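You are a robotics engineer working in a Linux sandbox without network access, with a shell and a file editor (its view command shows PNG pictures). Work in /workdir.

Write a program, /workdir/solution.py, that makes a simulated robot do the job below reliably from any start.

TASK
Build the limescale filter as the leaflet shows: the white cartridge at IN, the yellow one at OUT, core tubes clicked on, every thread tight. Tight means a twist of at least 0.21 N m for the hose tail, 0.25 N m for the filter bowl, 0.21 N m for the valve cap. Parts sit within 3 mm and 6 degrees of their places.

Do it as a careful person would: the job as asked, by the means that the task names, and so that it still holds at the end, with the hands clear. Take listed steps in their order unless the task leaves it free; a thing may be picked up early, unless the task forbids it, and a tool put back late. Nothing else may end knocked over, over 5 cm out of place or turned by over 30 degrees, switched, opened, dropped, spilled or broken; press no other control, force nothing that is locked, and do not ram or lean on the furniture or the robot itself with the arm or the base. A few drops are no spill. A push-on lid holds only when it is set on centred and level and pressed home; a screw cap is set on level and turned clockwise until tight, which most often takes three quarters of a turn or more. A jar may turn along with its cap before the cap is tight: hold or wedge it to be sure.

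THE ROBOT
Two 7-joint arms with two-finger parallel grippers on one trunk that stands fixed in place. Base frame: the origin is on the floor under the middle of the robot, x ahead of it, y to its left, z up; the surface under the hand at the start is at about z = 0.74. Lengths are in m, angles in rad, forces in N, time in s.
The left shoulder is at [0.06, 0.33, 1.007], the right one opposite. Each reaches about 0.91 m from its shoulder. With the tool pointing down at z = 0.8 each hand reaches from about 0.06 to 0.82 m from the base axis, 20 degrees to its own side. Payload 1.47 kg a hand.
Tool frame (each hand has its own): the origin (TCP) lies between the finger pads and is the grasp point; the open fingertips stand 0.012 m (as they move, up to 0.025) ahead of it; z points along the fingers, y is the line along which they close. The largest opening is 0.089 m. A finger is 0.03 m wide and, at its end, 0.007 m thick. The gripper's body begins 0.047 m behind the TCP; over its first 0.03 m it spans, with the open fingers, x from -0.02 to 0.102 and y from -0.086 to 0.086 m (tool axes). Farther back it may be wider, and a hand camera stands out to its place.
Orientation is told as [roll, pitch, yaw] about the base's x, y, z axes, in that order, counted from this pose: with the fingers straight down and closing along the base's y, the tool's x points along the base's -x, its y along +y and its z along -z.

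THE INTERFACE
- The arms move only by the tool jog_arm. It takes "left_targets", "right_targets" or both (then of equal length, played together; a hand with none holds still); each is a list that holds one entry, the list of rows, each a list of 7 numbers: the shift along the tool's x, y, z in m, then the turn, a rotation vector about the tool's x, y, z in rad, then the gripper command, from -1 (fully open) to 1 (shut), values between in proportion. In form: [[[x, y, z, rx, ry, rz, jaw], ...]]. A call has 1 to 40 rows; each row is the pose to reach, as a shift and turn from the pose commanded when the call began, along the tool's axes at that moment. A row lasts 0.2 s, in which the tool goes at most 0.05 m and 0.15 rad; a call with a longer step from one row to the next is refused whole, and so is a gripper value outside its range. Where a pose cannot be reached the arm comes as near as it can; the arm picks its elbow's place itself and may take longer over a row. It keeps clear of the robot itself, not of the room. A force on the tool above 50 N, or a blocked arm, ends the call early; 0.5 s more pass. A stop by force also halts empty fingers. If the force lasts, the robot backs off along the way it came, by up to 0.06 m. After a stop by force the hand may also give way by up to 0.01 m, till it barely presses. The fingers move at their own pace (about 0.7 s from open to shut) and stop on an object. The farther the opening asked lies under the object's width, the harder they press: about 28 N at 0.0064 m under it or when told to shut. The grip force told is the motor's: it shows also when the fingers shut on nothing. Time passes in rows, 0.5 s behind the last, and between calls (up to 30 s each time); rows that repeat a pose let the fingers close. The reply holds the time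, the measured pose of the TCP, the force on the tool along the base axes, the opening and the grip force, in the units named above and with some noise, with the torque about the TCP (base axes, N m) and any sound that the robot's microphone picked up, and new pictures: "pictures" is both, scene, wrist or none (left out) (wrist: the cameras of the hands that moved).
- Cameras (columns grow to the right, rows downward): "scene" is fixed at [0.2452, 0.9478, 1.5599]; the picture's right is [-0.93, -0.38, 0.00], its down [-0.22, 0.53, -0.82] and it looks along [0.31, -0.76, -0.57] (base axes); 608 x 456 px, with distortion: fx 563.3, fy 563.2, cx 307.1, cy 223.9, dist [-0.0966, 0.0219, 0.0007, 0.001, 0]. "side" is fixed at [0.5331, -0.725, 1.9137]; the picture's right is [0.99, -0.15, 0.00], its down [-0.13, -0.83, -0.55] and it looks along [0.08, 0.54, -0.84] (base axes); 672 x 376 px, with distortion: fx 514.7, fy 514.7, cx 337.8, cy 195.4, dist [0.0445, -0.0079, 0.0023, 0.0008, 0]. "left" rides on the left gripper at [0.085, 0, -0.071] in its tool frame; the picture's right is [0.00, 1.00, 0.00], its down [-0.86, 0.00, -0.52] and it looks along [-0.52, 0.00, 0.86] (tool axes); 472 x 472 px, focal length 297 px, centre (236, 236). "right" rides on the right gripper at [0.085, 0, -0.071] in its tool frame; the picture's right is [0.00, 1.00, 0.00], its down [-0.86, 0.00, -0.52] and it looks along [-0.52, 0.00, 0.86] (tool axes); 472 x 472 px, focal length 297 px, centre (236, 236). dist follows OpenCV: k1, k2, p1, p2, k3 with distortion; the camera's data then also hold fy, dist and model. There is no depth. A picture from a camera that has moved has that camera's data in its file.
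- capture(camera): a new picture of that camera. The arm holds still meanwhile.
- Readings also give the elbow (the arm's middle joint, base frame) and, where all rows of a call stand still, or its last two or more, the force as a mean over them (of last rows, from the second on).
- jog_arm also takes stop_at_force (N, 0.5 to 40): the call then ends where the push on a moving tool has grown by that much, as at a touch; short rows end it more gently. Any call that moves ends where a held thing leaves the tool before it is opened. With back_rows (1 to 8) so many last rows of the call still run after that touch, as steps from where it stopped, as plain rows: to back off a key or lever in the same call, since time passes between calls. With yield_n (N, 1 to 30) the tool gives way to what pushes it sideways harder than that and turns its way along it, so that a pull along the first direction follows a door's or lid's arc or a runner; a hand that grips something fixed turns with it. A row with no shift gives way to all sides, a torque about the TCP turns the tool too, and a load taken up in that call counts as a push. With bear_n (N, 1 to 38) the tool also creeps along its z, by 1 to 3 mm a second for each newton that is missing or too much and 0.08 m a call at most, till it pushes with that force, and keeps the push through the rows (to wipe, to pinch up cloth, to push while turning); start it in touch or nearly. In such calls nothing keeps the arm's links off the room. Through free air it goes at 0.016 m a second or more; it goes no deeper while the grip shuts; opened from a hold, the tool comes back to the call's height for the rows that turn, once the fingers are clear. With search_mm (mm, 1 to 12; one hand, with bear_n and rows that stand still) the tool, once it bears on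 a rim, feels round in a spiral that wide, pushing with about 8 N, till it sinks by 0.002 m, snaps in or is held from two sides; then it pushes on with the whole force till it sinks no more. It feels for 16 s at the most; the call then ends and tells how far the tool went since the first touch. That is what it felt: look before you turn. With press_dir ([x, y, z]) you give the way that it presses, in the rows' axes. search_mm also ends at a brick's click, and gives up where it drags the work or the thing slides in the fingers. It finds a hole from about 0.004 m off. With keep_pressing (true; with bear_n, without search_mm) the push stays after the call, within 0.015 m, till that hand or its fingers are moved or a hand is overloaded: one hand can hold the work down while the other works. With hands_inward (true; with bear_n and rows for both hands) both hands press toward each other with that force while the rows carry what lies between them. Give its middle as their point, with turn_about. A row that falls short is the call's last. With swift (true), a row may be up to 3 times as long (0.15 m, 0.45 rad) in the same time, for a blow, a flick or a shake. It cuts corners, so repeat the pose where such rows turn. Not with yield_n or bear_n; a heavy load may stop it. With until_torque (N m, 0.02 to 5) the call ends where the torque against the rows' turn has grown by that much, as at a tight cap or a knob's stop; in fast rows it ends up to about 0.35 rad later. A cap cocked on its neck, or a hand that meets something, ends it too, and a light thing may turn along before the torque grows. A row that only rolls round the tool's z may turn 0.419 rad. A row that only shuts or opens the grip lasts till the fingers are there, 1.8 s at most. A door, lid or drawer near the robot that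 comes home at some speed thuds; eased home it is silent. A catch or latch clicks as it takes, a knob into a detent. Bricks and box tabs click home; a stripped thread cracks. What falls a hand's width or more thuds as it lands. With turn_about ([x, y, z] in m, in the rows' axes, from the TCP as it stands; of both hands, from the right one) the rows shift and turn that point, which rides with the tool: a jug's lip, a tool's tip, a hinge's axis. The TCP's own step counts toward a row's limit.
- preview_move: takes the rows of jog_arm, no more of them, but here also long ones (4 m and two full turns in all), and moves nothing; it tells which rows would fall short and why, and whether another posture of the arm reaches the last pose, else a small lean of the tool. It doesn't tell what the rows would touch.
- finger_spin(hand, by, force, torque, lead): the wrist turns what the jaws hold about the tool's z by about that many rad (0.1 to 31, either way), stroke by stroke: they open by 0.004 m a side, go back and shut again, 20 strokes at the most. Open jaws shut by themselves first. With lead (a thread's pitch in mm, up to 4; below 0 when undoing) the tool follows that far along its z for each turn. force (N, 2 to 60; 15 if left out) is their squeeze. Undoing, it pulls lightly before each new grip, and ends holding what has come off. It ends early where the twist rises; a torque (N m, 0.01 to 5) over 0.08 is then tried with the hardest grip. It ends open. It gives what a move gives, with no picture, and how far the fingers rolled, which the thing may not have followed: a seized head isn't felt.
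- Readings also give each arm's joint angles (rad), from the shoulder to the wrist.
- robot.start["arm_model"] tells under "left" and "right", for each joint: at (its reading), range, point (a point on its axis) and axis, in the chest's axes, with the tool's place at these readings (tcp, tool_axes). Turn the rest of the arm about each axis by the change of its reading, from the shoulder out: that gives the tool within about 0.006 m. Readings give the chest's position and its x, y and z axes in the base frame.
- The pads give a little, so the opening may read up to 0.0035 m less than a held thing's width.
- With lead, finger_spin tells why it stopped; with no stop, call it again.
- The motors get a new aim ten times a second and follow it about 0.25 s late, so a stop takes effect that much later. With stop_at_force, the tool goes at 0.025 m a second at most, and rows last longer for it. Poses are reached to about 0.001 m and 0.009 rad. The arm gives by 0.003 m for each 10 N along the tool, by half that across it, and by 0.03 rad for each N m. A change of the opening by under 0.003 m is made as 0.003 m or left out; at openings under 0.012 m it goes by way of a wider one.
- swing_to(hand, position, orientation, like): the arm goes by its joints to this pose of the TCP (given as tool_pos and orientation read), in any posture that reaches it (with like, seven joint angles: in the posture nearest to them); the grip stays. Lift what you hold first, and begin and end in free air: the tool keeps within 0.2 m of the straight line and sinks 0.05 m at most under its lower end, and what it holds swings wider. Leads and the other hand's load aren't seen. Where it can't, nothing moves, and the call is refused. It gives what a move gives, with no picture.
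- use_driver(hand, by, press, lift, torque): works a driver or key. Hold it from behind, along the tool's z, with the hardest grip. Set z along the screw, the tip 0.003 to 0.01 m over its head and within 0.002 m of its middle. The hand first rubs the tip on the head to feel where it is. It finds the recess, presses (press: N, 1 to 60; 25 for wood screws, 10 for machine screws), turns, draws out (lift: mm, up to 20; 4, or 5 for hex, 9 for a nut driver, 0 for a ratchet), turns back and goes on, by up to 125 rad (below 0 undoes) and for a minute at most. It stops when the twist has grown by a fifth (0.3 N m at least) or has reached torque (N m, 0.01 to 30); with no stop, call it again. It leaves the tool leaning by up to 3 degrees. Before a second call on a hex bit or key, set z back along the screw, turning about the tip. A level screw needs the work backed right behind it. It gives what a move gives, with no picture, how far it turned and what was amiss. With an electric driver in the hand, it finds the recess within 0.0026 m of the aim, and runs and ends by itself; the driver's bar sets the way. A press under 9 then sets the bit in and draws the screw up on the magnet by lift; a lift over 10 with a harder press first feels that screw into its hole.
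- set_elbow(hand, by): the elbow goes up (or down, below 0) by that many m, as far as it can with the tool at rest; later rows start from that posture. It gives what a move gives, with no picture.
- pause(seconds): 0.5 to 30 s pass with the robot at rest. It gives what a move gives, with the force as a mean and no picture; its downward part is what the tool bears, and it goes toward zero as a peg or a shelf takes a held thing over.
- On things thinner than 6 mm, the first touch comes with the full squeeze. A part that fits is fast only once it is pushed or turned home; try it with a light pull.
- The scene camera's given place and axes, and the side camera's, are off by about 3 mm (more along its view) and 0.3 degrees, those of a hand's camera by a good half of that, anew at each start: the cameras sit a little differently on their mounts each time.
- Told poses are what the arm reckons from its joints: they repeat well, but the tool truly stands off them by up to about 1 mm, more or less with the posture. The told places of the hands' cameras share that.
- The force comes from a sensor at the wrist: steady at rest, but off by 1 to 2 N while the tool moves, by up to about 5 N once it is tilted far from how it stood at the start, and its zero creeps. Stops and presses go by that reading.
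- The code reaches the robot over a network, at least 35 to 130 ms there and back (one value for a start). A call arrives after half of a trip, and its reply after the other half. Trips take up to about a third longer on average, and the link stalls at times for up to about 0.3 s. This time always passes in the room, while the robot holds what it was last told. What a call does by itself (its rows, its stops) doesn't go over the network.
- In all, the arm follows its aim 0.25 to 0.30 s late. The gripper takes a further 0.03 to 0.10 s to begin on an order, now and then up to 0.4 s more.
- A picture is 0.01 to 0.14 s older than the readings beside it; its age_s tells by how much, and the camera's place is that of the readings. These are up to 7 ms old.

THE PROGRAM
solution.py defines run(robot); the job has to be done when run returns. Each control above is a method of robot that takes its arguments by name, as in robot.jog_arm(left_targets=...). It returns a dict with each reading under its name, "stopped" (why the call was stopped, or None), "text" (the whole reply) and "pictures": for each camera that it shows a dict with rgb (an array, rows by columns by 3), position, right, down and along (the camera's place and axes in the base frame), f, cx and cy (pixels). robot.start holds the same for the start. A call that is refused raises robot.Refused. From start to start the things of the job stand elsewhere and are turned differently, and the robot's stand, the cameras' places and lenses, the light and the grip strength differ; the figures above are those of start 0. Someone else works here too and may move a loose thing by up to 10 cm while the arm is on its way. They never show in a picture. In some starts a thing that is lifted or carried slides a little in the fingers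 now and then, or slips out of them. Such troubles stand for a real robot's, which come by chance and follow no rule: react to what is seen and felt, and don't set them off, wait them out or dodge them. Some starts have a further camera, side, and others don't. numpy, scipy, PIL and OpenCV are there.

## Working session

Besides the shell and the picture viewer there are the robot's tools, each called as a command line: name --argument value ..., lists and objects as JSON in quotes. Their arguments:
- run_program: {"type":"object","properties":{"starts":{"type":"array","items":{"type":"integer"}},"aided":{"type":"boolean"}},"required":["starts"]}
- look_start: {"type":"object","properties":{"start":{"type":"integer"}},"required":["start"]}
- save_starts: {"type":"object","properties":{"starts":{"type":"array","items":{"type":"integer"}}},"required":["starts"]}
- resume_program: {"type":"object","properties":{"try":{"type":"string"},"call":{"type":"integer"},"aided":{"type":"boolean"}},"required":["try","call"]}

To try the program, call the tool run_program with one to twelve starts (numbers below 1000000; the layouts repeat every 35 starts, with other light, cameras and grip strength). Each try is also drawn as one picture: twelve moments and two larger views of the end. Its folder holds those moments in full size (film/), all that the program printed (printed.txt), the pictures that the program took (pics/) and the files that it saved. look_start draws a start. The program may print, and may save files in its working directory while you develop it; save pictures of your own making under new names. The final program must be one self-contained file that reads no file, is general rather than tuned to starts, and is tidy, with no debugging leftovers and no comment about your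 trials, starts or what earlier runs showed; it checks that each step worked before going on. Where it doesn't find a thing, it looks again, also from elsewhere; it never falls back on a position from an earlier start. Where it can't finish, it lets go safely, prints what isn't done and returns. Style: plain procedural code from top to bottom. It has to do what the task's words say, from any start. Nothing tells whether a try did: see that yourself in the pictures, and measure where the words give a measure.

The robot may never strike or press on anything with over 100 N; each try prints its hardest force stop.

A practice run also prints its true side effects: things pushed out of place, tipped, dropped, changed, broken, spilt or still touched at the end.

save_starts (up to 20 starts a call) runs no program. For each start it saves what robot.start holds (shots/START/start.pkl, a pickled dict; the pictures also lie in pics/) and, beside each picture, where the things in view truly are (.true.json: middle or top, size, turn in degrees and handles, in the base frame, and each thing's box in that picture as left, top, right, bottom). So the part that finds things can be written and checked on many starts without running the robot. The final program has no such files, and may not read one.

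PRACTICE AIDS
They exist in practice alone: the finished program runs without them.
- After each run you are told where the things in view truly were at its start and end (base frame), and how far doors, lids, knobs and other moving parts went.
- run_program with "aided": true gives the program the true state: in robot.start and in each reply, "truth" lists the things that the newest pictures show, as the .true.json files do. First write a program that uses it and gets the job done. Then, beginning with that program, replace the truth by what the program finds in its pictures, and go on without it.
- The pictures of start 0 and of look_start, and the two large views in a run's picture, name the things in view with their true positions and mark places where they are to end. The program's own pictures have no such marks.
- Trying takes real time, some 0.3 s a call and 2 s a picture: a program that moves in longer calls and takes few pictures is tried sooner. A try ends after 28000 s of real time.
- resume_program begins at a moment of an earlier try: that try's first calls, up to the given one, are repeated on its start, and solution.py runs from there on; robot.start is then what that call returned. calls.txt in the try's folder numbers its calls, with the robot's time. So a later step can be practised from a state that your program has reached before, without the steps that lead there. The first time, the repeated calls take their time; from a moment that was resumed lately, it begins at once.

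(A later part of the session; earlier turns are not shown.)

```bash
cd /workdir; cat src/f_job.py
```

```text
# ---------------------------------------------------------------- taking and putting down


def upright(part):
    return tilt_of(part.axis) < 0.06


def best_grip(part, hands, straight):
    """The best grip that the arm can reach, or None."""
    options = grips(part, hands, straight)
    if part.kind in EITHER_WAY_UP and tilt_of(part.axis) > 0.7:
        part.axis = -part.axis
        options = sorted(options + grips(part, hands, straight), key=lambda grip: -grip[0])
    for merit, hand, (point, axes), held in options[:8]:
        if reachable(hand, [(point + approach(part, axes), axes), (point, axes)]):
            part.axis = axes @ held.axis
            log('grip', describe(part), hand, 'merit %.2f' % merit, mm(point), np.round(np.hstack(yaw_and_lean(axes)), 2), mm(held.middle), held.axis.round(2))  #D
            return hand, (point, axes), held
    return None


def feel_floor(hand, part):
    """Brings the fingertips down on what a flat part lies on, which also tells its exact height."""
    before = pose(hand)[0]  #D
    tips = tip_length(now.opening[hand])
    if feel(hand, (foot_of(part)[2] - 0.002 + tips - pose(hand)[0][2]) * UP, 4):
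        log('   floor', mm(pose(hand)[0] - before), mm(pose(hand)[0][2] - tips - foot_of(part)[2]), reading(hand, 'contact_force'))  #D
        part.middle[2] = pose(hand)[0][2] - tips + LENGTH[part.kind] / 2
    else:
        log('   no floor', mm(pose(hand)[0][2] - tips - foot_of(part)[2]), reading(hand, 'contact_force'))  #D
        shift(hand, (foot_of(part)[2] + tips - pose(hand)[0][2]) * UP)


def take(part, hands, straight):
    """Takes the part with one of these hands; returns that hand, or None if none has a way."""
    for _ in range(3):
        grip = best_grip(part, hands, straight)
        if grip is None:
            return None
        hand, (point, axes), held = grip
        now.opening[hand] = open_width(part.kind)
        travel(hand, (point + approach(part, axes), axes))
        view = look(hand)
        check_neighbours(view, part.middle, part)
        if see_again(part, view):
            break
    else:
        forget(part, 'does not keep its place')
    swing = np.cross(axes @ held.axis, part.axis)
    axes = axes if straight else turn(swing * (1 if abs(part.axis[2]) > 0.7 else UP)) @ axes
    point, back = part.middle - axes @ held.middle, approach(part, axes)
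    follow({hand: between(pose(hand), (point + back, axes))})
    if feel(hand, point - pose(hand)[0], 5) and np.linalg.norm(point - pose(hand)[0]) > 0.002:
        shift(hand, back)
        forget(part, 'was met too early')
    nudge(hand, lambda: point - pose(hand)[0], 0.0007)
    if part.kind == 'gasket':
        feel_floor(hand, part)
    gap = set_opening(hand, 0)
    log('   closed', gap, mm((pose(hand)[0] - point) @ axes))  #D
    if abs(gap + 0.001 - grip_width(part.kind)) > 0.004:
        set_opening(hand, open_width(part.kind))
        shift(hand, back)
        now.phantoms += [part] * (gap < 0.003)
        forget(part, 'was not between the fingers')
    now.loose = [other for other in now.loose if other is not part]
    hold_as(hand, part)
    now.held[hand].middle[1] = held.middle[1]
    if part.kind == 'gasket':
        see_held(look(hand))
    shift(hand, back)
    return hand


def ease_off(hand):
    """Takes the push off after pressing."""
    stay(hand, 7, bear_n=1)


def release(hand, opening):
    now.held[hand] = None
    set_opening(hand, opening)


def put_down(hand, users):
    """Sets the held part on the bare table, upright if it can, in reach of one of the users."""
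    goal = next(((point, axes) for point, axes in places(hand, users)[:8]
                 if reachable(hand, [(point + 0.02 * UP, axes), (point, axes)])), None)
    if goal is None:
        raise Trouble(f'there is no room for the {now.held[hand].kind}')
    log('put', mm(goal[0]), np.round(np.hstack(yaw_and_lean(goal[1])), 2))  #D
    travel(hand, (goal[0] + 0.02 * UP, goal[1]))
    touched = feel(hand, -0.028 * UP, 3)
    log('   touched', touched, mm(pose(hand)[0] - goal[0]))  #D
    part = held_part(hand)
    release(hand, open_width(part.kind))
    part = resting(part.kind, foot_of(part), UP) if part.axis[2] > 0.7 else part
    now.loose.append(part)
    shift(hand, approach(part, goal[1]))
    see_again(part, look(hand))


def move_to_table(part, users):
    """Stands the part up on the bare table; a neighbour that is in the way goes there first."""
    neighbours = sorted(now.loose, key=lambda other: np.linalg.norm(other.middle - part.middle))
    for candidate in neighbours[:4]:
        hand = upright(candidate) and take(candidate, list(SIDE), True) or take(candidate, list(SIDE), False)
        if hand:
            return put_down(hand, users if candidate is part else list(SIDE))
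    forget(part, 'cannot be reached')


def fetch(kind, socket):
    """Gets a part of this kind straight into a hand that reaches the socket; returns that hand."""
    users = hands_for(kind, socket, now.head)
    if not users:
        raise Trouble(f'the {socket} is out of reach')
    side = np.sign(spot_of(socket, now.head)[1] - now.head[1])
    for _ in range(6):
        part = max((part for part in now.loose if part.kind == kind), key=lambda part: side * part.middle[1], default=None)
        if part is None:
            raise Trouble(f'no {kind} was found')
        hand = upright(part) and take(part, users, True)
        if hand:
            return hand
        move_to_table(part, users)
    raise Trouble(f'the {kind} could not be stood up')


# ---------------------------------------------------------------- getting ready


def stand_bowls_up():
    """A lying bowl rolls at the least touch of the mat."""
    for _ in range(6):
        lying = [part for part in now.loose if part.kind == 'bowl' and not upright(part)]
        if not lying:
            return
        move_to_table(lying[0], list(SIDE))


def least_reach(head):
    return min(max(reach_to(hand, kind, socket, head) for hand in SIDE)
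               for kind, socket in STEPS if (kind, socket) not in now.done)


def in_the_way(offset):
    """The parts that the head would meet if it were shifted by this offset."""
    swept = np.zeros(GRID, np.uint8)
    fill_grid(swept, np.vstack([head_solids(now.head)[0], head_solids(now.head + offset)[0]]), 1)
    swept = cv2.dilate(swept, disc(0.006))
    return [part for part in now.loose if swept[cells_of(rims(part))].any()]


def head_grips():
    """Ways to take the head by a socket, the best first; the one in the middle pulls it straightest."""
    maps, found = clearance_maps(), []
    bare = [name for name in SOCKET if all(socket != name or kind in ('valve', 'strainer') for kind, socket in now.fitted)]
    for hand, socket, amount, lean in product(SIDE, bare, np.arange(1, 12) * np.pi / 6, (0, 0.08, 0.16, 0.24)):
        spot = spot_of(socket, now.head) + (BLOCK + 0.003 + 0.0145 * lean) * UP
        axes = wound(hand, spot, amount)[1]
        axes = axes @ turn([0, lean * np.sign(axes[:, 0] @ (spot - shoulder(hand))), 0])
        point = spot - axes[:, 2] * tip_length(2 * SOCKET[socket][2])
        merit = ease_of(hand, point, axes, 2 * SOCKET[socket][2] + 0.014, maps, 0.05)
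        if np.isfinite(merit):
            found.append((merit - 3 * lean - 50 * abs(SOCKET[socket][0]), hand, socket, (point, axes)))
    return [grip[1:] for grip in sorted(found, key=lambda grip: -grip[0])]


def pull_head(offset):
    """Slides the head over the mat by one of its sockets."""
    grip = next(((hand, socket, (point, axes)) for hand, socket, (point, axes) in head_grips()[:12]
                 if reachable(hand, [(point + 0.04 * UP, axes), (point, axes)])), None)
    if grip is None:
        raise Trouble('the head is out of reach')
    hand, socket, (point, axes) = grip
    width, point = 2 * SOCKET[socket][2], point - spot_of(socket, now.head)
    now.opening[hand] = width + 0.014
    travel(hand, (spot_of(socket, now.head) + point + 0.04 * UP, axes))
    view = look(hand)
    check_neighbours(view, now.head)
    see_head(view, socket)
    shift(hand, spot_of(socket, now.head) + point + 0.025 * UP - pose(hand)[0])
    if not feel(hand, -0.025 * UP, 5) and abs(set_opening(hand, 0) + 0.001 - width) < 0.004:
        start = pose(hand)[0]
        feel(hand, offset, 12)
        log('pulled', hand, socket, np.round(np.hstack(yaw_and_lean(axes)), 2), mm(offset), mm(pose(hand)[0] - start), now.reply['stopped'], reading(hand, 'contact_force'))  #D
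        now.head = now.head + (pose(hand)[0] - start) * [1, 1, 0]
    set_opening(hand, width + 0.014)
    shift(hand, 0.05 * UP)
    see_head(look(hand), socket)


def bring_head_near():
    """Pulls the head a few centimetres nearer if a socket is beyond the straight reach of both hands."""
    origin = now.head * [1, 1, 0] - now.pulled
    for _ in range(5):
        log('   reach', mm(least_reach(now.head)), mm(now.pulled)) if least_reach(now.head) < 0.01 else None  #D
        if least_reach(now.head) > (0.002 if now.pulled.any() or now.fitted else 0.008):
            return
        goals = [origin + offset for offset in box(np.arange(-0.045, 0, 0.003), np.arange(-0.03, 0.031, 0.003), [0])
                 if np.linalg.norm(offset) < 0.046]
        offsets = sorted((goal - now.head * [1, 1, 0] for goal in goals),
                         key=lambda offset: 0.05 * np.linalg.norm(offset) - min(least_reach(now.head + offset), 0.012))
        offset = min(offsets[:12], key=lambda offset: len(in_the_way(offset)))
        if in_the_way(offset):
            move_to_table(in_the_way(offset)[0], list(SIDE))
        else:
            pull_head(offset)
            now.pulled = now.head * [1, 1, 0] - origin


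# ---------------------------------------------------------------- fitting a part


def foot_height(hand):
    return foot_of(held_part(hand))[2]


def off_by(hand, socket, height):
    """From the held part's foot to this height over the socket."""
    return spot_of(socket, now.head) + height * UP - foot_of(held_part(hand))


def is_in(hand, gate, stop):
    """Whether the held part is nearer to its stop than to the rim before it."""
    return foot_height(hand) < stop + min(0.55 * (gate - stop), 0.003)


def lower(hand, socket, gate, stop):
    """Lines the held part up just over a rim and lowers it; tells whether it went in."""
    nudge(hand, lambda: off_by(hand, socket, gate + 0.0035), 0.0003)
    before = off_by(hand, socket, gate)  #D
    feel(hand, off_by(hand, socket, stop - 0.003), 4)
    log('   lower', 'gate', gate, mm(before), mm(off_by(hand, socket, stop)), bool(now.reply['stopped']), reading(hand, 'contact_force'), reading(hand, 'torque'))  #D
    return is_in(hand, gate, stop)


def enter(hand, socket, gate, stop):
    """Gets the held part past a rim: by sight, and by feel if it meets the rim."""
    for attempt in range(3):
        if attempt:
            shift(hand, (gate + 0.006 - foot_height(hand)) * UP)
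            see_head(look(hand), socket)
        if lower(hand, socket, gate, stop):
            return
        stay(hand, 2, bear_n=8, search_mm=3)
        log('   search', extra(now.reply)[:70], mm(off_by(hand, socket, stop)), reading(hand, 'contact_force'))  #D
        ease_off(hand)
        feel(hand, min(stop - 0.003 - foot_height(hand), -0.001) * UP, 4)
        if is_in(hand, gate, stop):
            now.head = now.head - off_by(hand, socket, stop) * [0.7, 0.7, 0]  # the search drags the head along
            return
    raise Trouble(f'the {now.held[hand].kind} does not go on at the {socket}')


def hook_on(hand, poses):
    """Hangs the held gasket round its neck."""
    follow({hand: between(pose(hand), poses[0])})
    nudge(hand, lambda: poses[0][0] - pose(hand)[0], 0.001)
    follow({hand: [step for start, goal in zip(poses, poses[1:]) for step in between(start, goal, 0.003, 0.04)]})
    log('   hooked', mm((poses[-1][0] - pose(hand)[0]) @ pose(hand)[1]), (reading(hand, 'contact_force') @ pose(hand)[1]).round(1))  #D


def set_on(hand, kind, socket):
    """Carries the held part over the socket, lowers it until it rests there and lets go."""
    fitting, axes = FITTING[kind], hover(hand, now.held[hand], socket)
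    view = look(hand)
    see_slide(view)
    if tilt_of(-now.held[hand].axis) > (0.06 if kind != 'gasket' else 0.3):
        raise Trouble(f'the {kind} has turned in the fingers')
    see_head(view, socket)
    if kind == 'gasket':
        hook_on(hand, descent(now.held[hand], socket, axes))
    else:
        for gate, stop in zip(fitting.gates, [gate + 0.0065 for gate in fitting.gates[1:]] + [fitting.stop]):
            if gate != fitting.gates[0]:
                see_head(look(hand), socket)
            enter(hand, socket, gate, stop)
        if kind == 'tube':
            click_on(hand)
    release(hand, grip_width(kind) + 0.01)
    now.fitted.append((kind, socket))


def click_on(hand):
    """Presses the tube onto its pin, and tries it with a light pull if no click was heard."""
    for force in 20, 26:
        stay(hand, 8, bear_n=force)
        clicked = 'snap' in now.reply['text'] or 'click' in now.reply['text']
        log('   press', force, extra(now.reply), mm(foot_height(hand) - BLOCK))  #D
        ease_off(hand)
        log('   eased', reading(hand, 'contact_force'))  #D
        if clicked or feel(hand, 0.008 * UP, 4):
            return
        feel(hand, -0.012 * UP, 4)
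    raise Trouble('the tube does not click on')


def settle_gasket(hand, socket):
    """Makes sure that the gasket lies flat round its neck.

    If it does not, it is pressed with a finger on either side, and rubbed about if it lies on the rim.
    """
    opening = 2 * SOCKET[socket][2] + 0.0034
    tips, low = tip_length(opening), 0
    yaw, _ = yaw_and_lean(pose(hand)[1])
    for roll in np.array([0, 0, 1.4, 0.7]) * -SIDE[hand] * np.sign(reading(hand, 'joint angles')[6]):
        shift(hand, (0.822 + tips - pose(hand)[0][2]) * UP)
        now.opening[hand] = opening
        follow({hand: between(pose(hand), (spot_of(socket, now.head) + (0.818 + tips) * UP, tool_axes(yaw + roll)))})
        view = look(hand)
        see_head(view, socket)
        if low == 3 or shows_seated(view, 'gasket', socket):
            return
        nudge(hand, lambda: spot_of(socket, now.head) + (0.818 + tips) * UP - pose(hand)[0], 0.0006)
        feel(hand, -0.037 * UP, 4)
        log('   gasket tips', mm(pose(hand)[0][2] - tips), reading(hand, 'finger_gap'), now.reply['stopped'] is not None)  #D
        low += pose(hand)[0][2] - tips < BLOCK + LENGTH['gasket'] + 0.0012
        if pose(hand)[0][2] - tips > BLOCK + 0.012:
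            stay(hand, 2, bear_n=4, search_mm=3)
            log('   rubbed', mm(pose(hand)[0] - tips * UP - spot_of(socket, now.head)), reading(hand, 'contact_force'), extra(now.reply))  #D
    raise Trouble(f'the gasket does not go down the {socket}')


def idle_twist(hand):
    """What the torque about the upright reads with nothing to turn."""
    command('pause', seconds=1)
    return reading(hand, 'torque')[2]


def centre_on(hand, kind, socket, foot, roll=0):
    """Puts the open hand, rolled by that much, upright around a screwed part whose foot is at this height."""
    point = spot_of(socket, now.head) + (foot + FITTING[kind].tips + tip_length(grip_width(kind))) * UP
    yaw = yaw_and_lean(pose(hand)[1])[0]
    follow({hand: between(pose(hand), (point, tool_axes(yaw + roll)), 0.01)})
    nudge(hand, lambda: point - pose(hand)[0], 0.0005)


def tighten(hand, kind):
    """Turns on in small steps, pressing so that the head stays put; tells whether the thread is tight.

    The fingers may slip round the corners of a nut, so that the twist comes and goes.
    """
    zero, felt, most = idle_twist(hand), 0.0, 0.0
    set_opening(hand, 0)
    stay(hand, 4, bear_n=10)
    trace = []  #D
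    for _ in range(30):
        jog({hand: [[0, 0, 0, 0, 0, 0.04, 1]]})
        before, felt = felt, reading(hand, 'torque')[2] - zero
        most = max(most, (before + felt) / 2)
        trace.append('%.2f' % felt)  #D
        if most > 1.4 * THREAD[kind][1]:
            break
    log('   tighten', 'zero %.3f' % zero, *trace, reading(hand, 'contact_force'), 'z', mm(pose(hand)[0][2]))  #D
    ease_off(hand)
    log('   eased', reading(hand, 'contact_force'))  #D
    set_opening(hand, grip_width(kind) + 0.01)
    return most > 1.2 * THREAD[kind][1]


def spin(hand, kind, way):
    """Spins the part down its thread (way 1) or up it (-1) until that ends; returns how far the fingers rolled."""
    rolled = 0.0
    while rolled < 28:
        answer = command('finger_spin', hand=hand, by=way * (30 - rolled), force=15 if way > 0 else 30,
                         torque=0.12 if way > 0 else 0.6, lead=way * THREAD[kind][0])
        log('   spin', extra(answer), 'z', mm(pose(hand)[0][2]), reading(hand, 'finger_gap'), reading(hand, 'joint angles')[6])  #D
        rolled += max(abs(answer['fingers rolled']), 0 if answer['stopped'] else 2)
        if answer['stopped']:
            break
    now.opening[hand] = grip_width(kind) + 0.01
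    return rolled


def screw_on(hand, kind, socket):
    """Runs the thread down and tightens it; a part that jams early or never grips is taken off again."""
    fitting, rolled = FITTING[kind], 0.0
    centre_on(hand, kind, socket, fitting.stop)
    for _ in range(2):
        rolled += spin(hand, kind, 1)
        if not 12 < rolled < 28:
            break
        room = np.pi + SIDE[hand] * reading(hand, 'joint angles')[6]
        centre_on(hand, kind, socket, fitting.seat, max(1.8 - room, 0))
        if tighten(hand, kind):
            return
    centre_on(hand, kind, socket, fitting.stop)
    spin(hand, kind, -1)
    set_opening(hand, 0)
    if feel(hand, 0.012 * UP, 5):
        release(hand, grip_width(kind) + 0.01)
    else:
        now.held[hand] = straight_hold(kind)
        now.fitted.remove((kind, socket))
    raise Trouble(f'the {kind} at the {socket} does not come tight')


def fit(kind, socket):
    """One step of the leaflet, or what is left of it."""
    bring_head_near()
    if (kind, socket) in now.fitted:
        hand = max(SIDE, key=lambda hand: reach_to(hand, kind, socket, now.head))
        now.opening[hand] = open_width(kind)
        hover(hand, straight_hold(kind), socket)
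        see_head(look(hand), socket)
    else:
        hand = fetch(kind, socket)
        set_on(hand, kind, socket)
    if kind == 'gasket':
        return settle_gasket(hand, socket)
    if kind in THREAD:
        screw_on(hand, kind, socket)
    top = max(FITTING[kind].seat + LENGTH[kind], SOCKET[socket][4])
    shift(hand, (top + 0.04 - pose(hand)[0][2]) * UP)
    view = look(hand)
    see_head(view, socket)
    shows_seated(view, kind, socket)


# ---------------------------------------------------------------- the job


def clear_hands():
    """Lifts both hands clear, and sets down what one of them still holds."""
    for hand in SIDE:
        point, axes = pose(hand)
        if now.held[hand] and abs(reading(hand, 'finger_gap') - grip_width(now.held[hand].kind)) > 0.005:
            now.lost_at, now.held[hand] = point, None
        if point[2] < 0.9:
            jog({hand: rows_for(hand, between((point, axes), (point + min(0.9 - point[2], 0.08) * UP, axes)))})
        if now.held[hand]:
            put_down(hand, list(SIDE))


def persist(action, *arguments):
    """Does the action; after a trouble it clears up, looks again and starts the action anew."""
    for attempt in range(6):
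        try:
            if attempt and action is not survey:
                clear_hands()
                find_missing() if now.head_known else survey()
            log('=====', action.__name__, *arguments); dump()  #D
            return action(*arguments)
        except Trouble as trouble:
            print(f'Trouble: {trouble}.')
            log('TROUBLE', trouble); count_trouble()  #D
    raise Trouble('the same step went wrong again and again')


def let_go():
    """Leaves both hands empty and at their sides."""
    for _ in range(3):
        try:
            clear_hands()
            for hand in SIDE:
                park(hand)
            return
        except Trouble as trouble:
            print(f'Trouble: {trouble}.')


def run(robot):
    vars(now).update(
        robot=robot, reply=robot.start, opening=dict.fromkeys(SIDE, WIDEST), held=dict.fromkeys(SIDE),
        mount_error={hand: np.zeros(6) for hand in SIDE}, balance={hand: np.ones(3, np.float32) for hand in SIDE},
        floor=np.full(GRID, TABLE), clutter=np.full(GRID, 0.14), head=np.zeros(3), head_known=False,
        pulled=np.zeros(3), loose=[], fitted=[], done=[], phantoms=[], lost_at=None, sweeps=0)
    begin_dev()  #D
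    try:
        if not now.head_known:
            persist(survey)
        if missing_kinds():
            persist(find_missing)
        persist(stand_bowls_up)
        for step in STEPS:
            if step in now.done: continue  #D
            persist(fit, *step)
            now.done.append(step)
    except Trouble as trouble:
        print(f'Stopped: {trouble}.')
    let_go()
    undone = [f'{kind} at the {socket}' for kind, socket in STEPS if (kind, socket) not in now.done]
    print(f'Not done: {", ".join(undone)}.' if undone else 'The filter is built.')
```

```bash
cd /workdir; cat dev/devtools.py; cat dev/lg.sh dev/ed.py dev/off.py dev/sh.py dev/build.sh
```

```text
# ================================================================ dev only
import os, pickle, json, time, traceback
from PIL import Image
DEV = SimpleNamespace(calls=0, troubles=0, n=0, t0=time.time())
def mm(v): return np.round(np.asarray(v, float) * 1000, 1)
def log(*a):
    with open('log.txt', 'a') as f: print(f'[{DEV.calls} {now.reply["clock"]:.0f}s r{time.time() - DEV.t0:.0f}]', *a, file=f)
def extra(r):
    return ' | '.join(l for l in r['text'].split('\n') if not l.startswith(('clock', 'left_', 'right_', 'chest', 'truth', 'left joints allow', 'right joints allow')))[:260]
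def describe(p):
    t = np.degrees(tilt_of(p.axis))
    return f"{p.kind[:3]}({p.middle[0]*1000:.1f},{p.middle[1]*1000:.1f},{p.middle[2]*1000:.1f}" + (f" t{t:.0f} y{np.degrees(np.arctan2(p.axis[1], p.axis[0])):.0f}" if t > 2 else '') + (f" m{p.value:.2f}" if hasattr(p, 'value') else '') + ')'
def overlay(view, parts, head=None):
    os.makedirs('ov', exist_ok=True); z = 2
    im = cv2.resize((255 * (np.clip(view.image, 0, 255) / 255) ** 0.8).astype(np.uint8), None, fx=z, fy=z, interpolation=cv2.INTER_CUBIC)
    sets = [part_outline(p, view) for p in parts] + ([head_outline(head, view)] if head is not None else [])
    for (q, _, w), col in zip(sets[::-1], [(255, 0, 255), (0, 255, 255), (255, 255, 0)]):
        for a in q[(w > 0) & is_free(view, q)]: cv2.circle(im, tuple(((a + 0.25) * z * 16).round().astype(int)), 14, col, -1, cv2.LINE_AA, 4)
    DEV.n += 1; Image.fromarray(im[::-1, ::-1]).save(f'ov/{DEV.calls:04d}_{DEV.n % 10}.jpg', quality=88)
def state():
    s = {k: v for k, v in vars(now).items() if k not in ('robot', 'candidates', 'ends')}
    s['reply'] = {k: v for k, v in now.reply.items() if k != 'pictures'}
    return s
def dump():
    os.makedirs('st', exist_ok=True); import gzip
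    pickle.dump(state(), gzip.open(f'st/{DEV.calls:04d}.pkl', 'wb', 1))
class Stop(BaseException): pass
def count_trouble():
    DEV.troubles += 1
    if DEV.troubles >= OPT.get('troubles', 99): raise Stop()
class Counted:
    def __init__(s, robot): s.r = robot; s.Refused = robot.Refused; s.start = robot.start
    def __getattr__(s, name):
        def call(**kw):
            if name == 'capture':
                os.makedirs('lk', exist_ok=True)
                pickle.dump({k: v for k, v in state().items() if k not in ('floor', 'clutter', 'bare', 'area')}, open(f'lk/{DEV.calls + 1:04d}.pkl', 'wb'))
            DEV.calls += 1
            try: r = getattr(s.r, name)(**kw)
            except s.Refused as e:
                DEV.calls -= 1; log('REFUSED', name, e); raise
            if name == 'preview_move':
                if 'fall short' in r['text']: log('   preview', r['text'][:200])
            elif 'heard' in r.get('text', '') or (r.get('stopped') and 'as much as was asked' not in r['stopped'] and name == 'jog_arm'): log('   NOTE', extra(r))
            if r.get('clock', 0) > OPT.get('until', 1e9) or time.time() - DEV.t0 > OPT.get('real', 1e9): raise Stop()
            return r
        return call
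OPT = json.load(open('/workdir/dev/options.json'))
def opt(name, default=None):
    return OPT.get('by', {}).get(os.getcwd().split('start')[-1], {}).get(name, OPT.get(name, default))
def begin_dev():
    now.robot = Counted(now.robot); start = os.getcwd().split('start')[-1]
    if now.reply['clock'] > 0:
        import gzip
        s = pickle.load(gzip.open(opt('state'))); DEV.calls = int(opt('state').split('/')[-1][:4]); s.pop('reply'); vars(now).update(s)
    if 'steps' in OPT: DEV.last = OPT['steps']
_run, _fit, _screw = run, fit, screw_on
def screw_on(hand, kind, socket):
    if kind not in opt('nothreads', []): _screw(hand, kind, socket)
def fit(kind, socket):
    if len(now.done) >= opt('steps', 99): raise Stop()
    if kind not in opt('only', [kind]): return
    return _fit(kind, socket)
_stand, _set_on = stand_bowls_up, set_on
def stand_bowls_up():
    if 'bowl' in opt('only', ['bowl']): _stand()
def set_on(hand, kind, socket):
    if kind == 'gasket' and opt('miss'):
        a = np.random.uniform(0, 6.3); d = opt('miss') * np.array([np.cos(a), np.sin(a), 0]); log('MISS', mm(d)); now.held[hand].middle += d
    _set_on(hand, kind, socket)
def run(robot):
    try: _run(robot)
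    except Stop: log('STOPPED by dev limit')
    except Exception: log(traceback.format_exc()); raise
    log('END real %.0f' % (time.time() - DEV.t0))
# dev/lg.sh NNN pattern [width]
for d in /workdir/runs/$1_*; do echo "#### $d"; grep -E "$2" $d/log.txt | cut -c1-${3:-200}; done
import os; os.chdir('/workdir')
A,B,C,D,E,F=['src/'+f for f in ('a_head.py','b_see.py','c_move.py','d_plan.py','e_look.py','f_job.py')]
def sub(f,a,b):
    s=open(f).read(); assert s.count(a)==1,(f,s.count(a),a); open(f,'w').write(s.replace(a,b))
def put(f,name,text):
    """replace the top-level function `name`"""
    import re
    s=open(f).read(); m=re.search(r'^def '+name+r'\(.*?(?=\n\n\n|\Z)',s,re.S|re.M); assert m,name
    tail='\n' if m.end()==len(s) else ''
    open(f,'w').write(s[:m.start()]+text.strip('\n')+tail+s[m.end():])
import sys,time; sys.path.insert(0,'/workdir/dev')
from data import *; from vis0 import load; from PIL import Image
import glob as _g
SRC=''.join(l if not l.rstrip().endswith('#D') or 'value =' in l or 'candidates' in l or 'now.ends' in l else '\n' for f in sorted(_g.glob('/workdir/src/*.py')) for l in open(f))
exec(compile(SRC,'sol','exec'))
CT=np.array([0.085,0,-0.071]); CA=np.array([[0,1,0],[-0.857,0,-0.515],[-0.515,0,0.857]]).T
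def reset():
    now.mount_error={h:np.zeros(6) for h in SIDE}; now.balance={h:np.ones(3,np.float32) for h in SIDE}
def oview(f,gap=0.089):
    c=load(f); A=np.column_stack([c['right'],c['down'],c['along']]); R=A@CA.T
    v=make_view('left' if 'left' in f else 'right',c,c['position']-R@CT,R,gap); v.name=f; v.rgb=c['rgb']; return v
COL=dict(table=(0,70,0),mat=(50,50,50),grey=(130,130,130),white=(255,255,255),glass=(0,200,220),red=(255,0,0),warm=(255,170,0),green=(0,255,0),blue=(0,0,255))
def paint(v):
    o=np.zeros((472,472,3),np.float32)
    for k,c in COL.items(): o=o*(1-v.tint[k][...,None])+v.tint[k][...,None]*np.array(c)
    o[v.free==0]=o[v.free==0]*0.5+np.array([100,0,100])
    return np.clip(o,0,255).astype(np.uint8)
def sheet(ims,cols,scale=1,out='/workdir/pics/m.png'):
    ims=list(ims)
    while len(ims)%cols: ims.append(ims[0]*0)
    M=np.vstack([np.hstack(ims[i:i+cols]) for i in range(0,len(ims),cols)]); Image.fromarray(M).resize((int(M.shape[1]*scale),int(M.shape[0]*scale)),Image.LANCZOS).save(out)
NM={'white':'white cartridge','yellow':'yellow cartridge'}
def crop(v,parts,size=150,tint=False,pad=1.5):
    p=parts[0]; uv=project(v,rims(p)).reshape(-1,2); m=(uv.min(0)+uv.max(0))/2; h=(uv.max(0)-uv.min(0)).max()/2*pad+4; z=size/2/h
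    M=np.array([[-z,0,size/2+z*m[0]],[0,-z,size/2+z*m[1]]])
    im=cv2.warpAffine(paint(v) if tint else (255*(v.rgb/255.)**0.75).astype(np.uint8),M,(size,size),flags=cv2.INTER_CUBIC)
    for p,col in zip(parts,[(255,0,255),(0,255,255),(255,255,0)]):
        q,_,w=part_outline(p,v)
        for a in q[w>0]@M[:,:2].T+M[:,2]: cv2.circle(im,tuple((a*16).round().astype(int)),9,col,-1,cv2.LINE_AA,4)
    return im
def best_views(p,V,n):
    W=[v for v in V if likeness(p,[v])[1]>0.5]; W.sort(key=lambda v:np.linalg.norm(v.eye-p.middle)); return (W+V)[:n]
def setup(s):
    d=[d for d in RUNS if startof(d)==s][0]; reset(); V=[oview(f) for f in wristpics(d)]; S=V[:10]
    head=search_head(S)
    for h in SIDE: now.head,_=fit_mount(head,[v for v in V if v.hand==h])
    now.candidates=[]; map_ground(S,[]); hide(V,head_solids(now.head))
    return V,S,[new_part(NM.get(t['kind'],t['kind']),t['mid'],t['axis']) for t in parts(s) if t['kind']!='head']
import pickle,gzip
def at(run,n):
    """state and view at capture n of a run"""
    d=_g.glob(f'/workdir/runs/{run}')[0]; st=sorted(f for f in _g.glob(d+'/st/*.pkl') if int(f[-8:-4])<n)
    if st: vars(now).update(pickle.load(gzip.open(st[-1])))
    vars(now).update(pickle.load(open(f'{d}/lk/{n:04d}.pkl','rb')))
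    f=sorted((f for f in _g.glob(f'{d}/pics/*.png') if '/000_' not in f),key=lambda f:int(f.split('/')[-1].split('_')[0]))[caps(run).index(n)]; hand='left' if 'left' in f else 'right'; c=load(f)
    v=make_view(hand,c,*pose(hand),float(reading(hand,'finger_gap'))); v.rgb=c['rgb']; v.name=f; v.pose=pose(hand); return v
def mm(v): return np.round(np.asarray(v,float)*1000,1)
def caps(run): return sorted(int(f[-8:-4]) for f in _g.glob(f'/workdir/runs/{run}/lk/*.pkl'))
"""sh.py out cols size run:call[:x0,y0,x1,y1] ... raw captures, upright, brightened"""
from off import *
import glob as _g
cols,size=int(sys.argv[1]),int(sys.argv[2]); ims=[]
for a in sys.argv[3:]:
    run,ns,*bx=a.split(':')
    for n in ns.split(','):
        d=_g.glob(f'/workdir/runs/{run}')[0]; cs=caps(run); n=min(cs,key=lambda c:abs(c-int(n)))
        f=sorted((f for f in _g.glob(f'{d}/pics/*.png') if '/000_' not in f),key=lambda f:int(f.split('/')[-1].split('_')[0]))[cs.index(n)]
        im=(255*(np.array(Image.open(f).convert('RGB'))/255.)**0.75).astype(np.uint8)[::-1,::-1]
        x0,y0,x1,y1=map(int,bx[0].split(',')) if bx else (86,40,386,340)
        im=cv2.resize(np.ascontiguousarray(im[y0:y1,x0:x1]),(size,size),interpolation=cv2.INTER_CUBIC)
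        cv2.putText(im,f'{run[-8:]} {n}',(4,14),0,0.45,(255,255,0),1); ims.append(im)
sheet(ims,cols)
# dev/build.sh [final]
cd /workdir
if [ "$1" = final ]; then cat src/*.py | grep -v '#D$' > solution.py; else cat src/*.py dev/devtools.py > solution.py; fi
python3 -c "import ast;ast.parse(open('/workdir/solution.py').read())" && wc -l solution.py
python3 -m pyflakes solution.py 2>/dev/null
```

```bash
cd /workdir; grep -n -E 'TROUBLE|=====|pulled|put |reach' runs/024_start94/log.txt | cut -c1-200 | tail -70
```

```text
1:[0 0s r0] ===== survey
2:[1 2s r2]    elbow right [ 1.4  -0.54 -0.84  2.17 -0.4   1.37 -2.42] [ 0.41 -0.33 -0.05  2.19 -0.02  1.28 -2.77] right hand out of reach, approached as far as the arm can: row 1
6:[33 42s r119] ===== stand_bowls_up
11:[40 78s r165] TROUBLE the part slipped out of the fingers
16:[63 109s r233] ===== stand_bowls_up
21:[73 137s r271] put [441.4  69.4 791.9] [ 0.79 -0.09  0.09]
29:[89 163s r310] put [444.2 236.7 765.1] [-1.96 -0.    0.  ]
35:[103 185s r342] put [456.2 -43.9 800.9] [ 0.39 -0.    0.  ]
41:[117 208s r376] put [ 440.2 -123.9  810.7] [ 0.39  0.   -0.  ]
49:[135 248s r446] put [ 460.6 -215.2  770.4] [1.96 0.58 0.24]
55:[150 274s r500] put [ 408.4 -267.6  779.1] [-2.36 -0.    0.  ]
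58:[155 285s r518] ===== fit valve valve port
59:[155 285s r518]    reach -36.5 [0. 0. 0.]
61:[162 300s r553] pulled left valve port [ 2.27 -0.18 -0.16] [-42.  18.   0.] [-41.3  16.4   0.2] None [ 5.4 -2.1 -0.2]
63:[165 303s r560]    reach 6.6 [-42.4  15.1   0. ]
75:[186 333s r635] ===== fit strainer IN port
76:[186 333s r635]    reach 6.7 [-42.4  15.1   0. ]
88:[208 369s r703] ===== fit strainer OUT port
89:[208 369s r703]    reach 6.0 [-42.4  15.1   0. ]
99:[226 397s r750] ===== fit cap valve port
100:[226 397s r750]    reach 7.4 [-42.4  15.1   0. ]
117:[270 530s r1108] ===== fit tail IN port
118:[270 530s r1108]    reach 6.1 [-42.4  15.1   0. ]
133:[313 658s r1426] ===== fit tail OUT port
134:[313 658s r1426]    reach 4.8 [-42.4  15.1   0. ]
149:[355 797s r1746] ===== fit gasket IN neck
150:[355 797s r1746]    reach 7.0 [-42.4  15.1   0. ]
156:[367 812s r1779] put [ 464.4 -219.7  765. ] [-1.57 -0.    0.  ]
169:[394 854s r1858] ===== fit gasket OUT neck
170:[394 854s r1859]    reach 6.4 [-42.4  15.1   0. ]
181:[412 874s r1903] ===== fit tube IN neck
182:[412 874s r1903]    reach 6.8 [-42.4  15.1   0. ]
186:[421 890s r1928] put [ 456.  -204.1  810. ] [ 1.57 -0.    0.  ]
201:[448 935s r2005] ===== fit tube OUT neck
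202:[448 935s r2005]    reach 6.4 [-42.4  15.1   0. ]
215:[468 961s r2056] ===== fit white cartridge IN neck
216:[468 961s r2056]    reach 6.2 [-42.4  15.1   0. ]
220:[479 980s r2086] put [ 456.  -139.9  800.1] [ 1.96 -0.   -0.  ]
234:[508 1040s r2211] ===== fit yellow cartridge OUT neck
235:[508 1040s r2211]    reach 7.7 [-42.4  15.1   0. ]
245:[526 1065s r2261] ===== fit ring IN neck
249:[536 1080s r2285] put [ 456.5 -204.   767. ] [3.14 0.   0.01]
261:[559 1115s r2340] ===== fit ring OUT neck
273:[580 1141s r2405] ===== fit bowl IN neck
274:[580 1141s r2405]    reach 9.3 [-42.4  15.1   0. ]
275:[581 1141s r2407]    preview left hand would fall short: row 10, 11, 12, 13 (row 10: joint 7 at its end (1 is at the shoulder); short by 0.003 m and 0.89 rad; another posture of the arm reaches th
294:[621 1268s r2778] ===== fit bowl OUT neck
295:[621 1268s r2778] TROUBLE the bowl cannot be reached
298:[643 1294s r2822] ===== fit bowl OUT neck
299:[643 1294s r2822] TROUBLE no bowl was found
301:[655 1310s r2848] ===== fit bowl OUT neck
302:[655 1310s r2848] TROUBLE no bowl was found
304:[667 1322s r2874] ===== fit bowl OUT neck
305:[667 1322s r2874] TROUBLE no bowl was found
307:[679 1338s r2900] ===== fit bowl OUT neck
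308:[679 1338s r2900] TROUBLE no bowl was found
310:[691 1354s r2930] ===== fit bowl OUT neck
311:[691 1354s r2930] TROUBLE no bowl was found
```

```bash
cd /workdir; sed -n 1,66p runs/024_start94/log.txt | cut -c1-330; echo ...; sed -n 273,312p runs/024_start94/log.txt | cut -c1-330; ls runs/024_start94
```

```text
[0 0s r0] ===== survey
[1 2s r2]    elbow right [ 1.4  -0.54 -0.84  2.17 -0.4   1.37 -2.42] [ 0.41 -0.33 -0.05  2.19 -0.02  1.28 -2.77] right hand out of reach, approached as far as the arm can: row 1
[23 25s r46] mount left [0.7308 0.079  1.5665] 0.66 [-1.7  0.9  1.1 -1.7  0.5  1.4] sag -0.3
[33 42s r75] mount right [0.7322 0.0792 1.5655] 0.69 [-0.  -0.1  1.  -3.1  1.9 -1.4] sag -1.1
[33 42s r119] found whi(657.1,-129.7,779.3 m1.33) tub(605.2,-132.4,784.5 m1.22) bow(791.2,-163.6,773.3 t92 y-141 m1.22) rin(592.2,-255.3,752.4 m1.17) cap(593.1,101.7,759.7 m1.16) rin(471.3,372.5,745.9 m1.12) tai(590.2,-57.6,771.8 m1.07) gas(690.0,-217.4,757.0 m1.00) str(547.4,-20.6,758.5 m0.98) tub(603.7,296.9,784.2 m0.93) val(4
[33 42s r119] ===== stand_bowls_up
[34 42s r144] grip bow(791.2,-163.6,773.3 t92 y-141 m1.22) right merit 4.83 [ 781.3 -171.5  783.3] [-2.47  0.42 -0.53] [ 3.5  0.  15.8] [-0.79  0.   -0.61]
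[36 70s r149]    again bow(791.2,-163.6,773.3 t92 y-141 m1.22) -> bow(791.1,-161.8,772.6 t95 y-142) 1.26
[39 77s r162]    closed 0.052 [ 0.4  0.3 -0.3]
[40 77s r165]    NOTE stopped in row 2 (right hand): the held thing left the tool; the commanded pose is now the measured one
[40 78s r165] TROUBLE the part slipped out of the fingers
[41 78s r167]    NOTE heard: thud
[43 79s r176]    NOTE heard: thud
[50 92s r191] found  missing ['bowl']
[63 109s r233] found bow(840.9,343.6,767.3 t90 y91 m0.65) missing []
[63 109s r233] ===== stand_bowls_up
[65 121s r248] grip bow(764.0,316.8,786.4 m0.84) left merit 5.37 [762.1 315.7 799. ] [-2.6   0.07 -0.11] [ 0.5  0.  12.8] [ 0.13  0.   -0.99]
[68 128s r256]    near bowl 0.23 0.97
[68 128s r257]    again bow(764.0,316.8,786.4 m0.84) -> bow(763.5,316.3,786.3) 0.97
[71 136s r267]    closed 0.0512 [ 0.2 -0.4  0.3]
[73 137s r271] put [441.4  69.4 791.9] [ 0.79 -0.09  0.09]
[76 146s r285]    touched True [0.4 0.3 0.1]
[79 148s r288]    again bow(440.3,68.3,779.5) -> bow(437.8,66.5,779.5) 1.06
[80 148s r289] grip gas(688.7,381.8,757.0 m0.78) left merit 2.98 [686.6 359.3 781.1] [ 3.05 -0.   -0.  ] [  0.  -22.6  24.1] [-0. -0. -1.]
[82 155s r296]    again gas(688.7,381.8,757.0 m0.78) -> gas(688.6,381.4,756.9) 0.79
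[85 161s r303]    floor [ 0.3  0.2 -1.8] -0.3 [-0.1 -0.2  0.8]
[86 162s r306]    closed 0.0104 [ 0.6 -0.1  1.4]
[87 162s r307]    held [ -0.9 -21.5  23.1] [-0.5  1.1  0. ] [-0.003  0.    -1.   ] 0.52
[89 163s r310] put [444.2 236.7 765.1] [-1.96 -0.    0.  ]
[91 168s r319]    touched True [0.7 0.5 1.8]
[94 170s r322]    again gas(424.9,244.5,742.0) -> gas(423.7,244.8,741.9) 1.11
[95 170s r323] grip yel(660.6,284.1,778.9 m0.89) left merit 3.00 [660.6 284.  807.3] [2.32 0.   0.  ] [ 0.   0.  28.4] [-0. -0. -1.]
[97 176s r329]    again yel(660.6,284.1,778.9 m0.89) -> yel(661.4,283.7,779.0) 1.03
[101 183s r337]    closed 0.0347 [-0.3 -0.5 -0.5]
[103 185s r342] put [456.2 -43.9 800.9] [ 0.39 -0.    0.  ]
[105 192s r351]    touched True [ 1.8 -0.1 -0. ]
[108 195s r354]    again yel(458.0,-44.4,772.0) -> yel(456.8,-44.2,772.0) 1.15
[109 195s r356] grip tub(603.7,296.9,784.2 m0.93) left merit 3.00 [603.7 296.9 816.7] [2.37 0.   0.  ] [ 0.   0.  32.5] [-0. -0. -1.]
[111 200s r362]    again tub(603.7,296.9,784.2 m0.93) -> tub(604.0,296.6,784.2) 1.16
[115 208s r371]    closed 0.0141 [-0.1 -0.4 -0.7]
[117 208s r376] put [ 440.2 -123.9  810.7] [ 0.39  0.   -0.  ]
[119 217s r390]    touched True [ 1.4  0.3 -0.6]
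[122 219s r394]    again tub(441.7,-123.9,777.5) -> tub(439.4,-125.0,777.5) 1.01
[124 226s r406] grip tai(561.2,210.6,762.4 t91 y-177 m0.92) right merit 4.01 [556.4 210.4 777.2] [ 0.05  0.02 -0.54] [ 3.5  0.  15.1] [ 0.87  0.   -0.5 ]
[126 232s r415]    again tai(561.2,210.6,762.4 t91 y-177 m0.92) -> tai(562.8,204.8,763.2 t91 y-176) 1.2
[127 232s r418] grip tai(562.8,204.8,763.2 t91 y-176 m0.92) right merit 3.69 [556.4 204.4 774.8] [-3.08  0.06 -0.93] [-5.5  0.  12.1] [-0.61  0.   -0.79]
[130 240s r430]    again tai(562.8,204.8,763.2 t91 y-176 m0.92) -> tai(562.9,206.0,763.7 t90 y-177) 1.18
[133 247s r441]    closed 0.0312 [ 0.8 -0.2  0.2]
[135 248s r446] put [ 460.6 -215.2  770.4] [1.96 0.58 0.24]
[137 255s r462]    touched True [-0.2  0.8 -0.7]
[140 257s r467]    again tai(455.8,-203.2,764.5) -> tai(456.1,-199.1,764.5) 0.97
[143 265s r479] grip str(560.1,147.0,758.6 m0.81) left merit 3.00 [560.1 147.  786.1] [ 2.52 -0.   -0.  ] [ 0.   0.  27.5] [-0. -0. -1.]
[145 268s r485]    again str(560.1,147.0,758.6 m0.81) -> str(559.9,147.0,758.6) 0.99
[148 274s r494]    closed 0.016 [ 0.6 -0.2 -0.1]
[150 274s r500] put [ 408.4 -267.6  779.1] [-2.36 -0.    0.  ]
[152 282s r512]    touched True [ 3.2 -1.   2.6]
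[155 285s r518]    again str(411.2,-269.2,751.5) -> str(411.5,-268.8,751.5) 1.07
[155 285s r518] ===== fit valve valve port
[155 285s r518]    reach -36.5 [0. 0. 0.]
[158 290s r530]    head 0.78 [-1.  -0.6  0. ] [0.  0.1 0. ] yaw 1.5638
[162 300s r553] pulled left valve port [ 2.27 -0.18 -0.16] [-42.  18.   0.] [-41.3  16.4   0.2] None [ 5.4 -2.1 -0.2]
[165 303s r559]    head 0.78 [-0.2 -0.8  0. ] [0.1 0.1 0. ] yaw 1.5650
[165 303s r560]    reach 6.6 [-42.4  15.1   0. ]
[166 303s r560] grip val(465.8,160.5,752.0 m0.92) left merit 3.00 [465.8 160.5 778.9] [-2.69  0.   -0.  ] [ 0.   0.  26.9] [-0. -0. -1.]
[168 307s r567]    again val(465.8,160.5,752.0 m0.92) -> val(465.9,161.1,752.0) 1.02
[171 312s r575]    closed 0.012 [ 0.   0.8 -0.6]
...
[580 1141s r2405] ===== fit bowl IN neck
[580 1141s r2405]    reach 9.3 [-42.4  15.1   0. ]
[581 1141s r2407]    preview left hand would fall short: row 10, 11, 12, 13 (row 10: joint 7 at its end (1 is at the shoulder); short by 0.003 m and 0.89 rad; another posture of the arm reaches the last pose)
[582 1141s r2407] grip bow(437.8,66.5,779.5) left merit 3.00 [437.8  66.5 807.3] [-2.59 -0.    0.  ] [ 0.   0.  27.8] [-0. -0. -1.]
[584 1144s r2410]    again bow(437.8,66.5,779.5) -> bow(438.2,66.5,779.5) 0.95
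[587 1151s r2421]    closed 0.0515 [ 0.5 -0.  -0.2]
[591 1155s r2430]    slide [-0.1  0.2 -0.4] [ 0.001  0.001 -1.   ] [1.2  1.09 0.93 0.69 0.7 ]
[591 1155s r2430]    head 0.5 [ 1.8 -1.5  0. ] [ 0.2 -0.   0. ] yaw 1.5639
[594 1158s r2436]    lower gate 0.857 [-0.2 -0.1 -3.4] [ -0.2   0.5 -53.7] True [-0.8  0.2  0.6] [-0.03 -0.1  -0.01]
[595 1158s r2472]    NOTE the left tool went since the first touch: [-0.0026, -0.0033, -0.06] | stopped in row 2 (left hand): it sank and bears again, or is held from two sides; the commanded pose is now the measured one
[595 1166s r2472]    search the left tool went since the first touch: [-0.0026, -0.0033, -0.06] |  [2.7 2.4 6.5] [-1.3  0.8  0.6]
[598 1169s r2484]    head 0.5 [0.7 2.1 0. ] [ 0.1 -0.   0. ] yaw 1.5696
[602 1172s r2492]    nudge [1.6 2.8 3.5] [ 0.2 -0.4  1.5] [-0.   0.2  0.8] [-0.3  0.3  0. ] [-0.2  0.3  0.1]
[603 1174s r2497]    lower gate 0.7965 [-0.2  0.3 -3.4] [-0.  -0.7 -2.6] True [-1.   0.2 -0.3] [-0.02 -0.14 -0.03]
[604 1174s r2528]    NOTE the left tool went since the first touch: [-0.0019, 0.0004, -0.0032] | stopped in row 2 (left hand): it sank and bears again, or is held from two sides; the commanded pose is now the measured one
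[604 1180s r2528]    search the left tool went since the first touch: [-0.0019, 0.0004, -0.0032] | [ 1.2 -0.6  0.8] [-1.8  0.7  1. ]
[610 1256s r2739]    spin fingers rolled: 18.57 | strokes: 8 | stopped: the twist at the wrist rose to the torque asked for z 853.3 0.0648 -0.96
[617 1264s r2764]    tighten zero -0.020 0.40 0.61 [-3.8  0.5  9.8] z 852.1
[618 1266s r2773]    eased [ 0.7 -2.   1.4]
[621 1268s r2778]    head 0.51 [0.5 0.5 0. ] [-0. -0.  0.] yaw 1.5449
[621 1268s r2778]    seated bowl [-1.2  0.6  0.7] 0.54 [0.18 1.  ]
[621 1268s r2778] ===== fit bowl OUT neck
[621 1268s r2778] TROUBLE the bowl cannot be reached
[630 1278s r2795] found  missing ['bowl']
[643 1294s r2822] found  missing ['bowl']
[643 1294s r2822] ===== fit bowl OUT neck
[643 1294s r2822] TROUBLE no bowl was found
[655 1310s r2848] found  missing ['bowl']
[655 1310s r2848] ===== fit bowl OUT neck
[655 1310s r2848] TROUBLE no bowl was found
[667 1322s r2874] found  missing ['bowl']
[667 1322s r2874] ===== fit bowl OUT neck
[667 1322s r2874] TROUBLE no bowl was found
[679 1338s r2900] found  missing ['bowl']
[679 1338s r2900] ===== fit bowl OUT neck
[679 1338s r2900] TROUBLE no bowl was found
[691 1354s r2930] found  missing ['bowl']
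[691 1354s r2930] ===== fit bowl OUT neck
[691 1354s r2930] TROUBLE no bowl was found
[693 1364s r2942] END real 2942
calls.txt
film
film.png
lk
log.txt
ov
pics
printed.txt
solution.py
st
```

View /workdir/runs/024_start94/film.png

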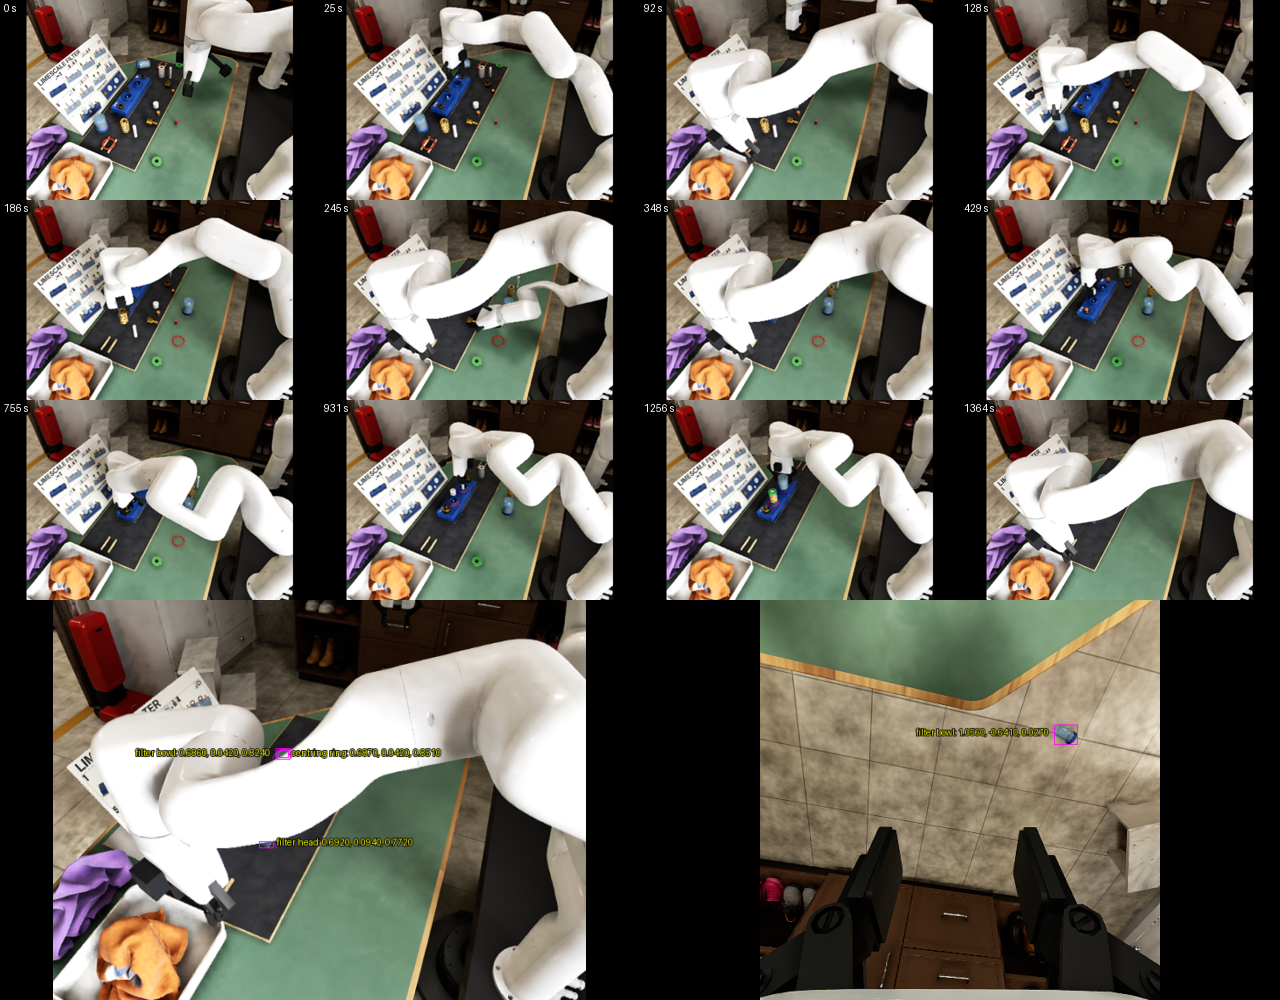

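```bash
cd /workdir; sed -n 33,50p runs/024_start94/calls.txt | cut -c1-260; ls runs/024_start94/film; grep -n -E 'left the tool|thud' runs/0*/log.txt | cut -c1-170
```

```text
33 41.8 s capture
34 67.3 s preview_move
35 69.5 s jog_arm
36 69.6 s capture
37 70.6 s jog_arm
38 75.4 s jog_arm
39 77.1 s jog_arm
40 78.3 s jog_arm
41 79.4 s jog_arm
42 79.5 s preview_move
43 84.6 s jog_arm
44 84.6 s capture
45 84.8 s preview_move
46 88.2 s jog_arm
47 88.2 s capture
48 88.4 s preview_move
49 91.7 s jog_arm
50 91.7 s capture
00_0s.png
01_25s.png
02_92s.png
03_128s.png
04_186s.png
05_245s.png
06_348s.png
07_429s.png
08_755s.png
09_931s.png
10_1256s.png
11_1364s.png
runs/007_start2/log.txt:61:[46] lift t 121.0 l [0.6406, 0.283, 0.8992] [0.004, -0.002, 1.571] F [0.3, 0.0, 0.5] T [0.01, 0.05, -0.01] gap 0.0 19.9 j7 -1.426 heard: thud, 
runs/018_start144/log.txt:76:[184 274s]    NOTE stopped in row 9 (right hand): the held thing left the tool; the commanded pose is now the measured one
runs/019_start73/log.txt:79:[178 276s r641]    NOTE stopped in row 8 (left hand): the held thing left the tool; the commanded pose is now the measured one
runs/021_start59/log.txt:56:[102 157s r377]    NOTE stopped in row 1 (left hand): the held thing left the tool; the commanded pose is now the measured one
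runs/021_start73/log.txt:21:[38 73s r156]    NOTE heard: thud
runs/021_start81/log.txt:21:[38 72s r159]    NOTE stopped in row 2 (left hand): the held thing left the tool; the commanded pose is now the measured one
runs/023_start59/log.txt:60:[157 355s r906]    NOTE stopped in row 19 (right hand): the held thing left the tool; the commanded pose is now the measured one
runs/023_start59/log.txt:93:[239 554s r1440]    NOTE stopped in row 15 (right hand): the held thing left the tool; the commanded pose is now the measured one
runs/023_start73/log.txt:26:[60 96s r207]    NOTE stopped in row 4 (left hand): the held thing left the tool; the commanded pose is now the measured one
runs/024_start94/log.txt:10:[40 77s r165]    NOTE stopped in row 2 (right hand): the held thing left the tool; the commanded pose is now the measured one
runs/024_start94/log.txt:12:[41 78s r167]    NOTE heard: thud
runs/024_start94/log.txt:13:[43 79s r176]    NOTE heard: thud
```

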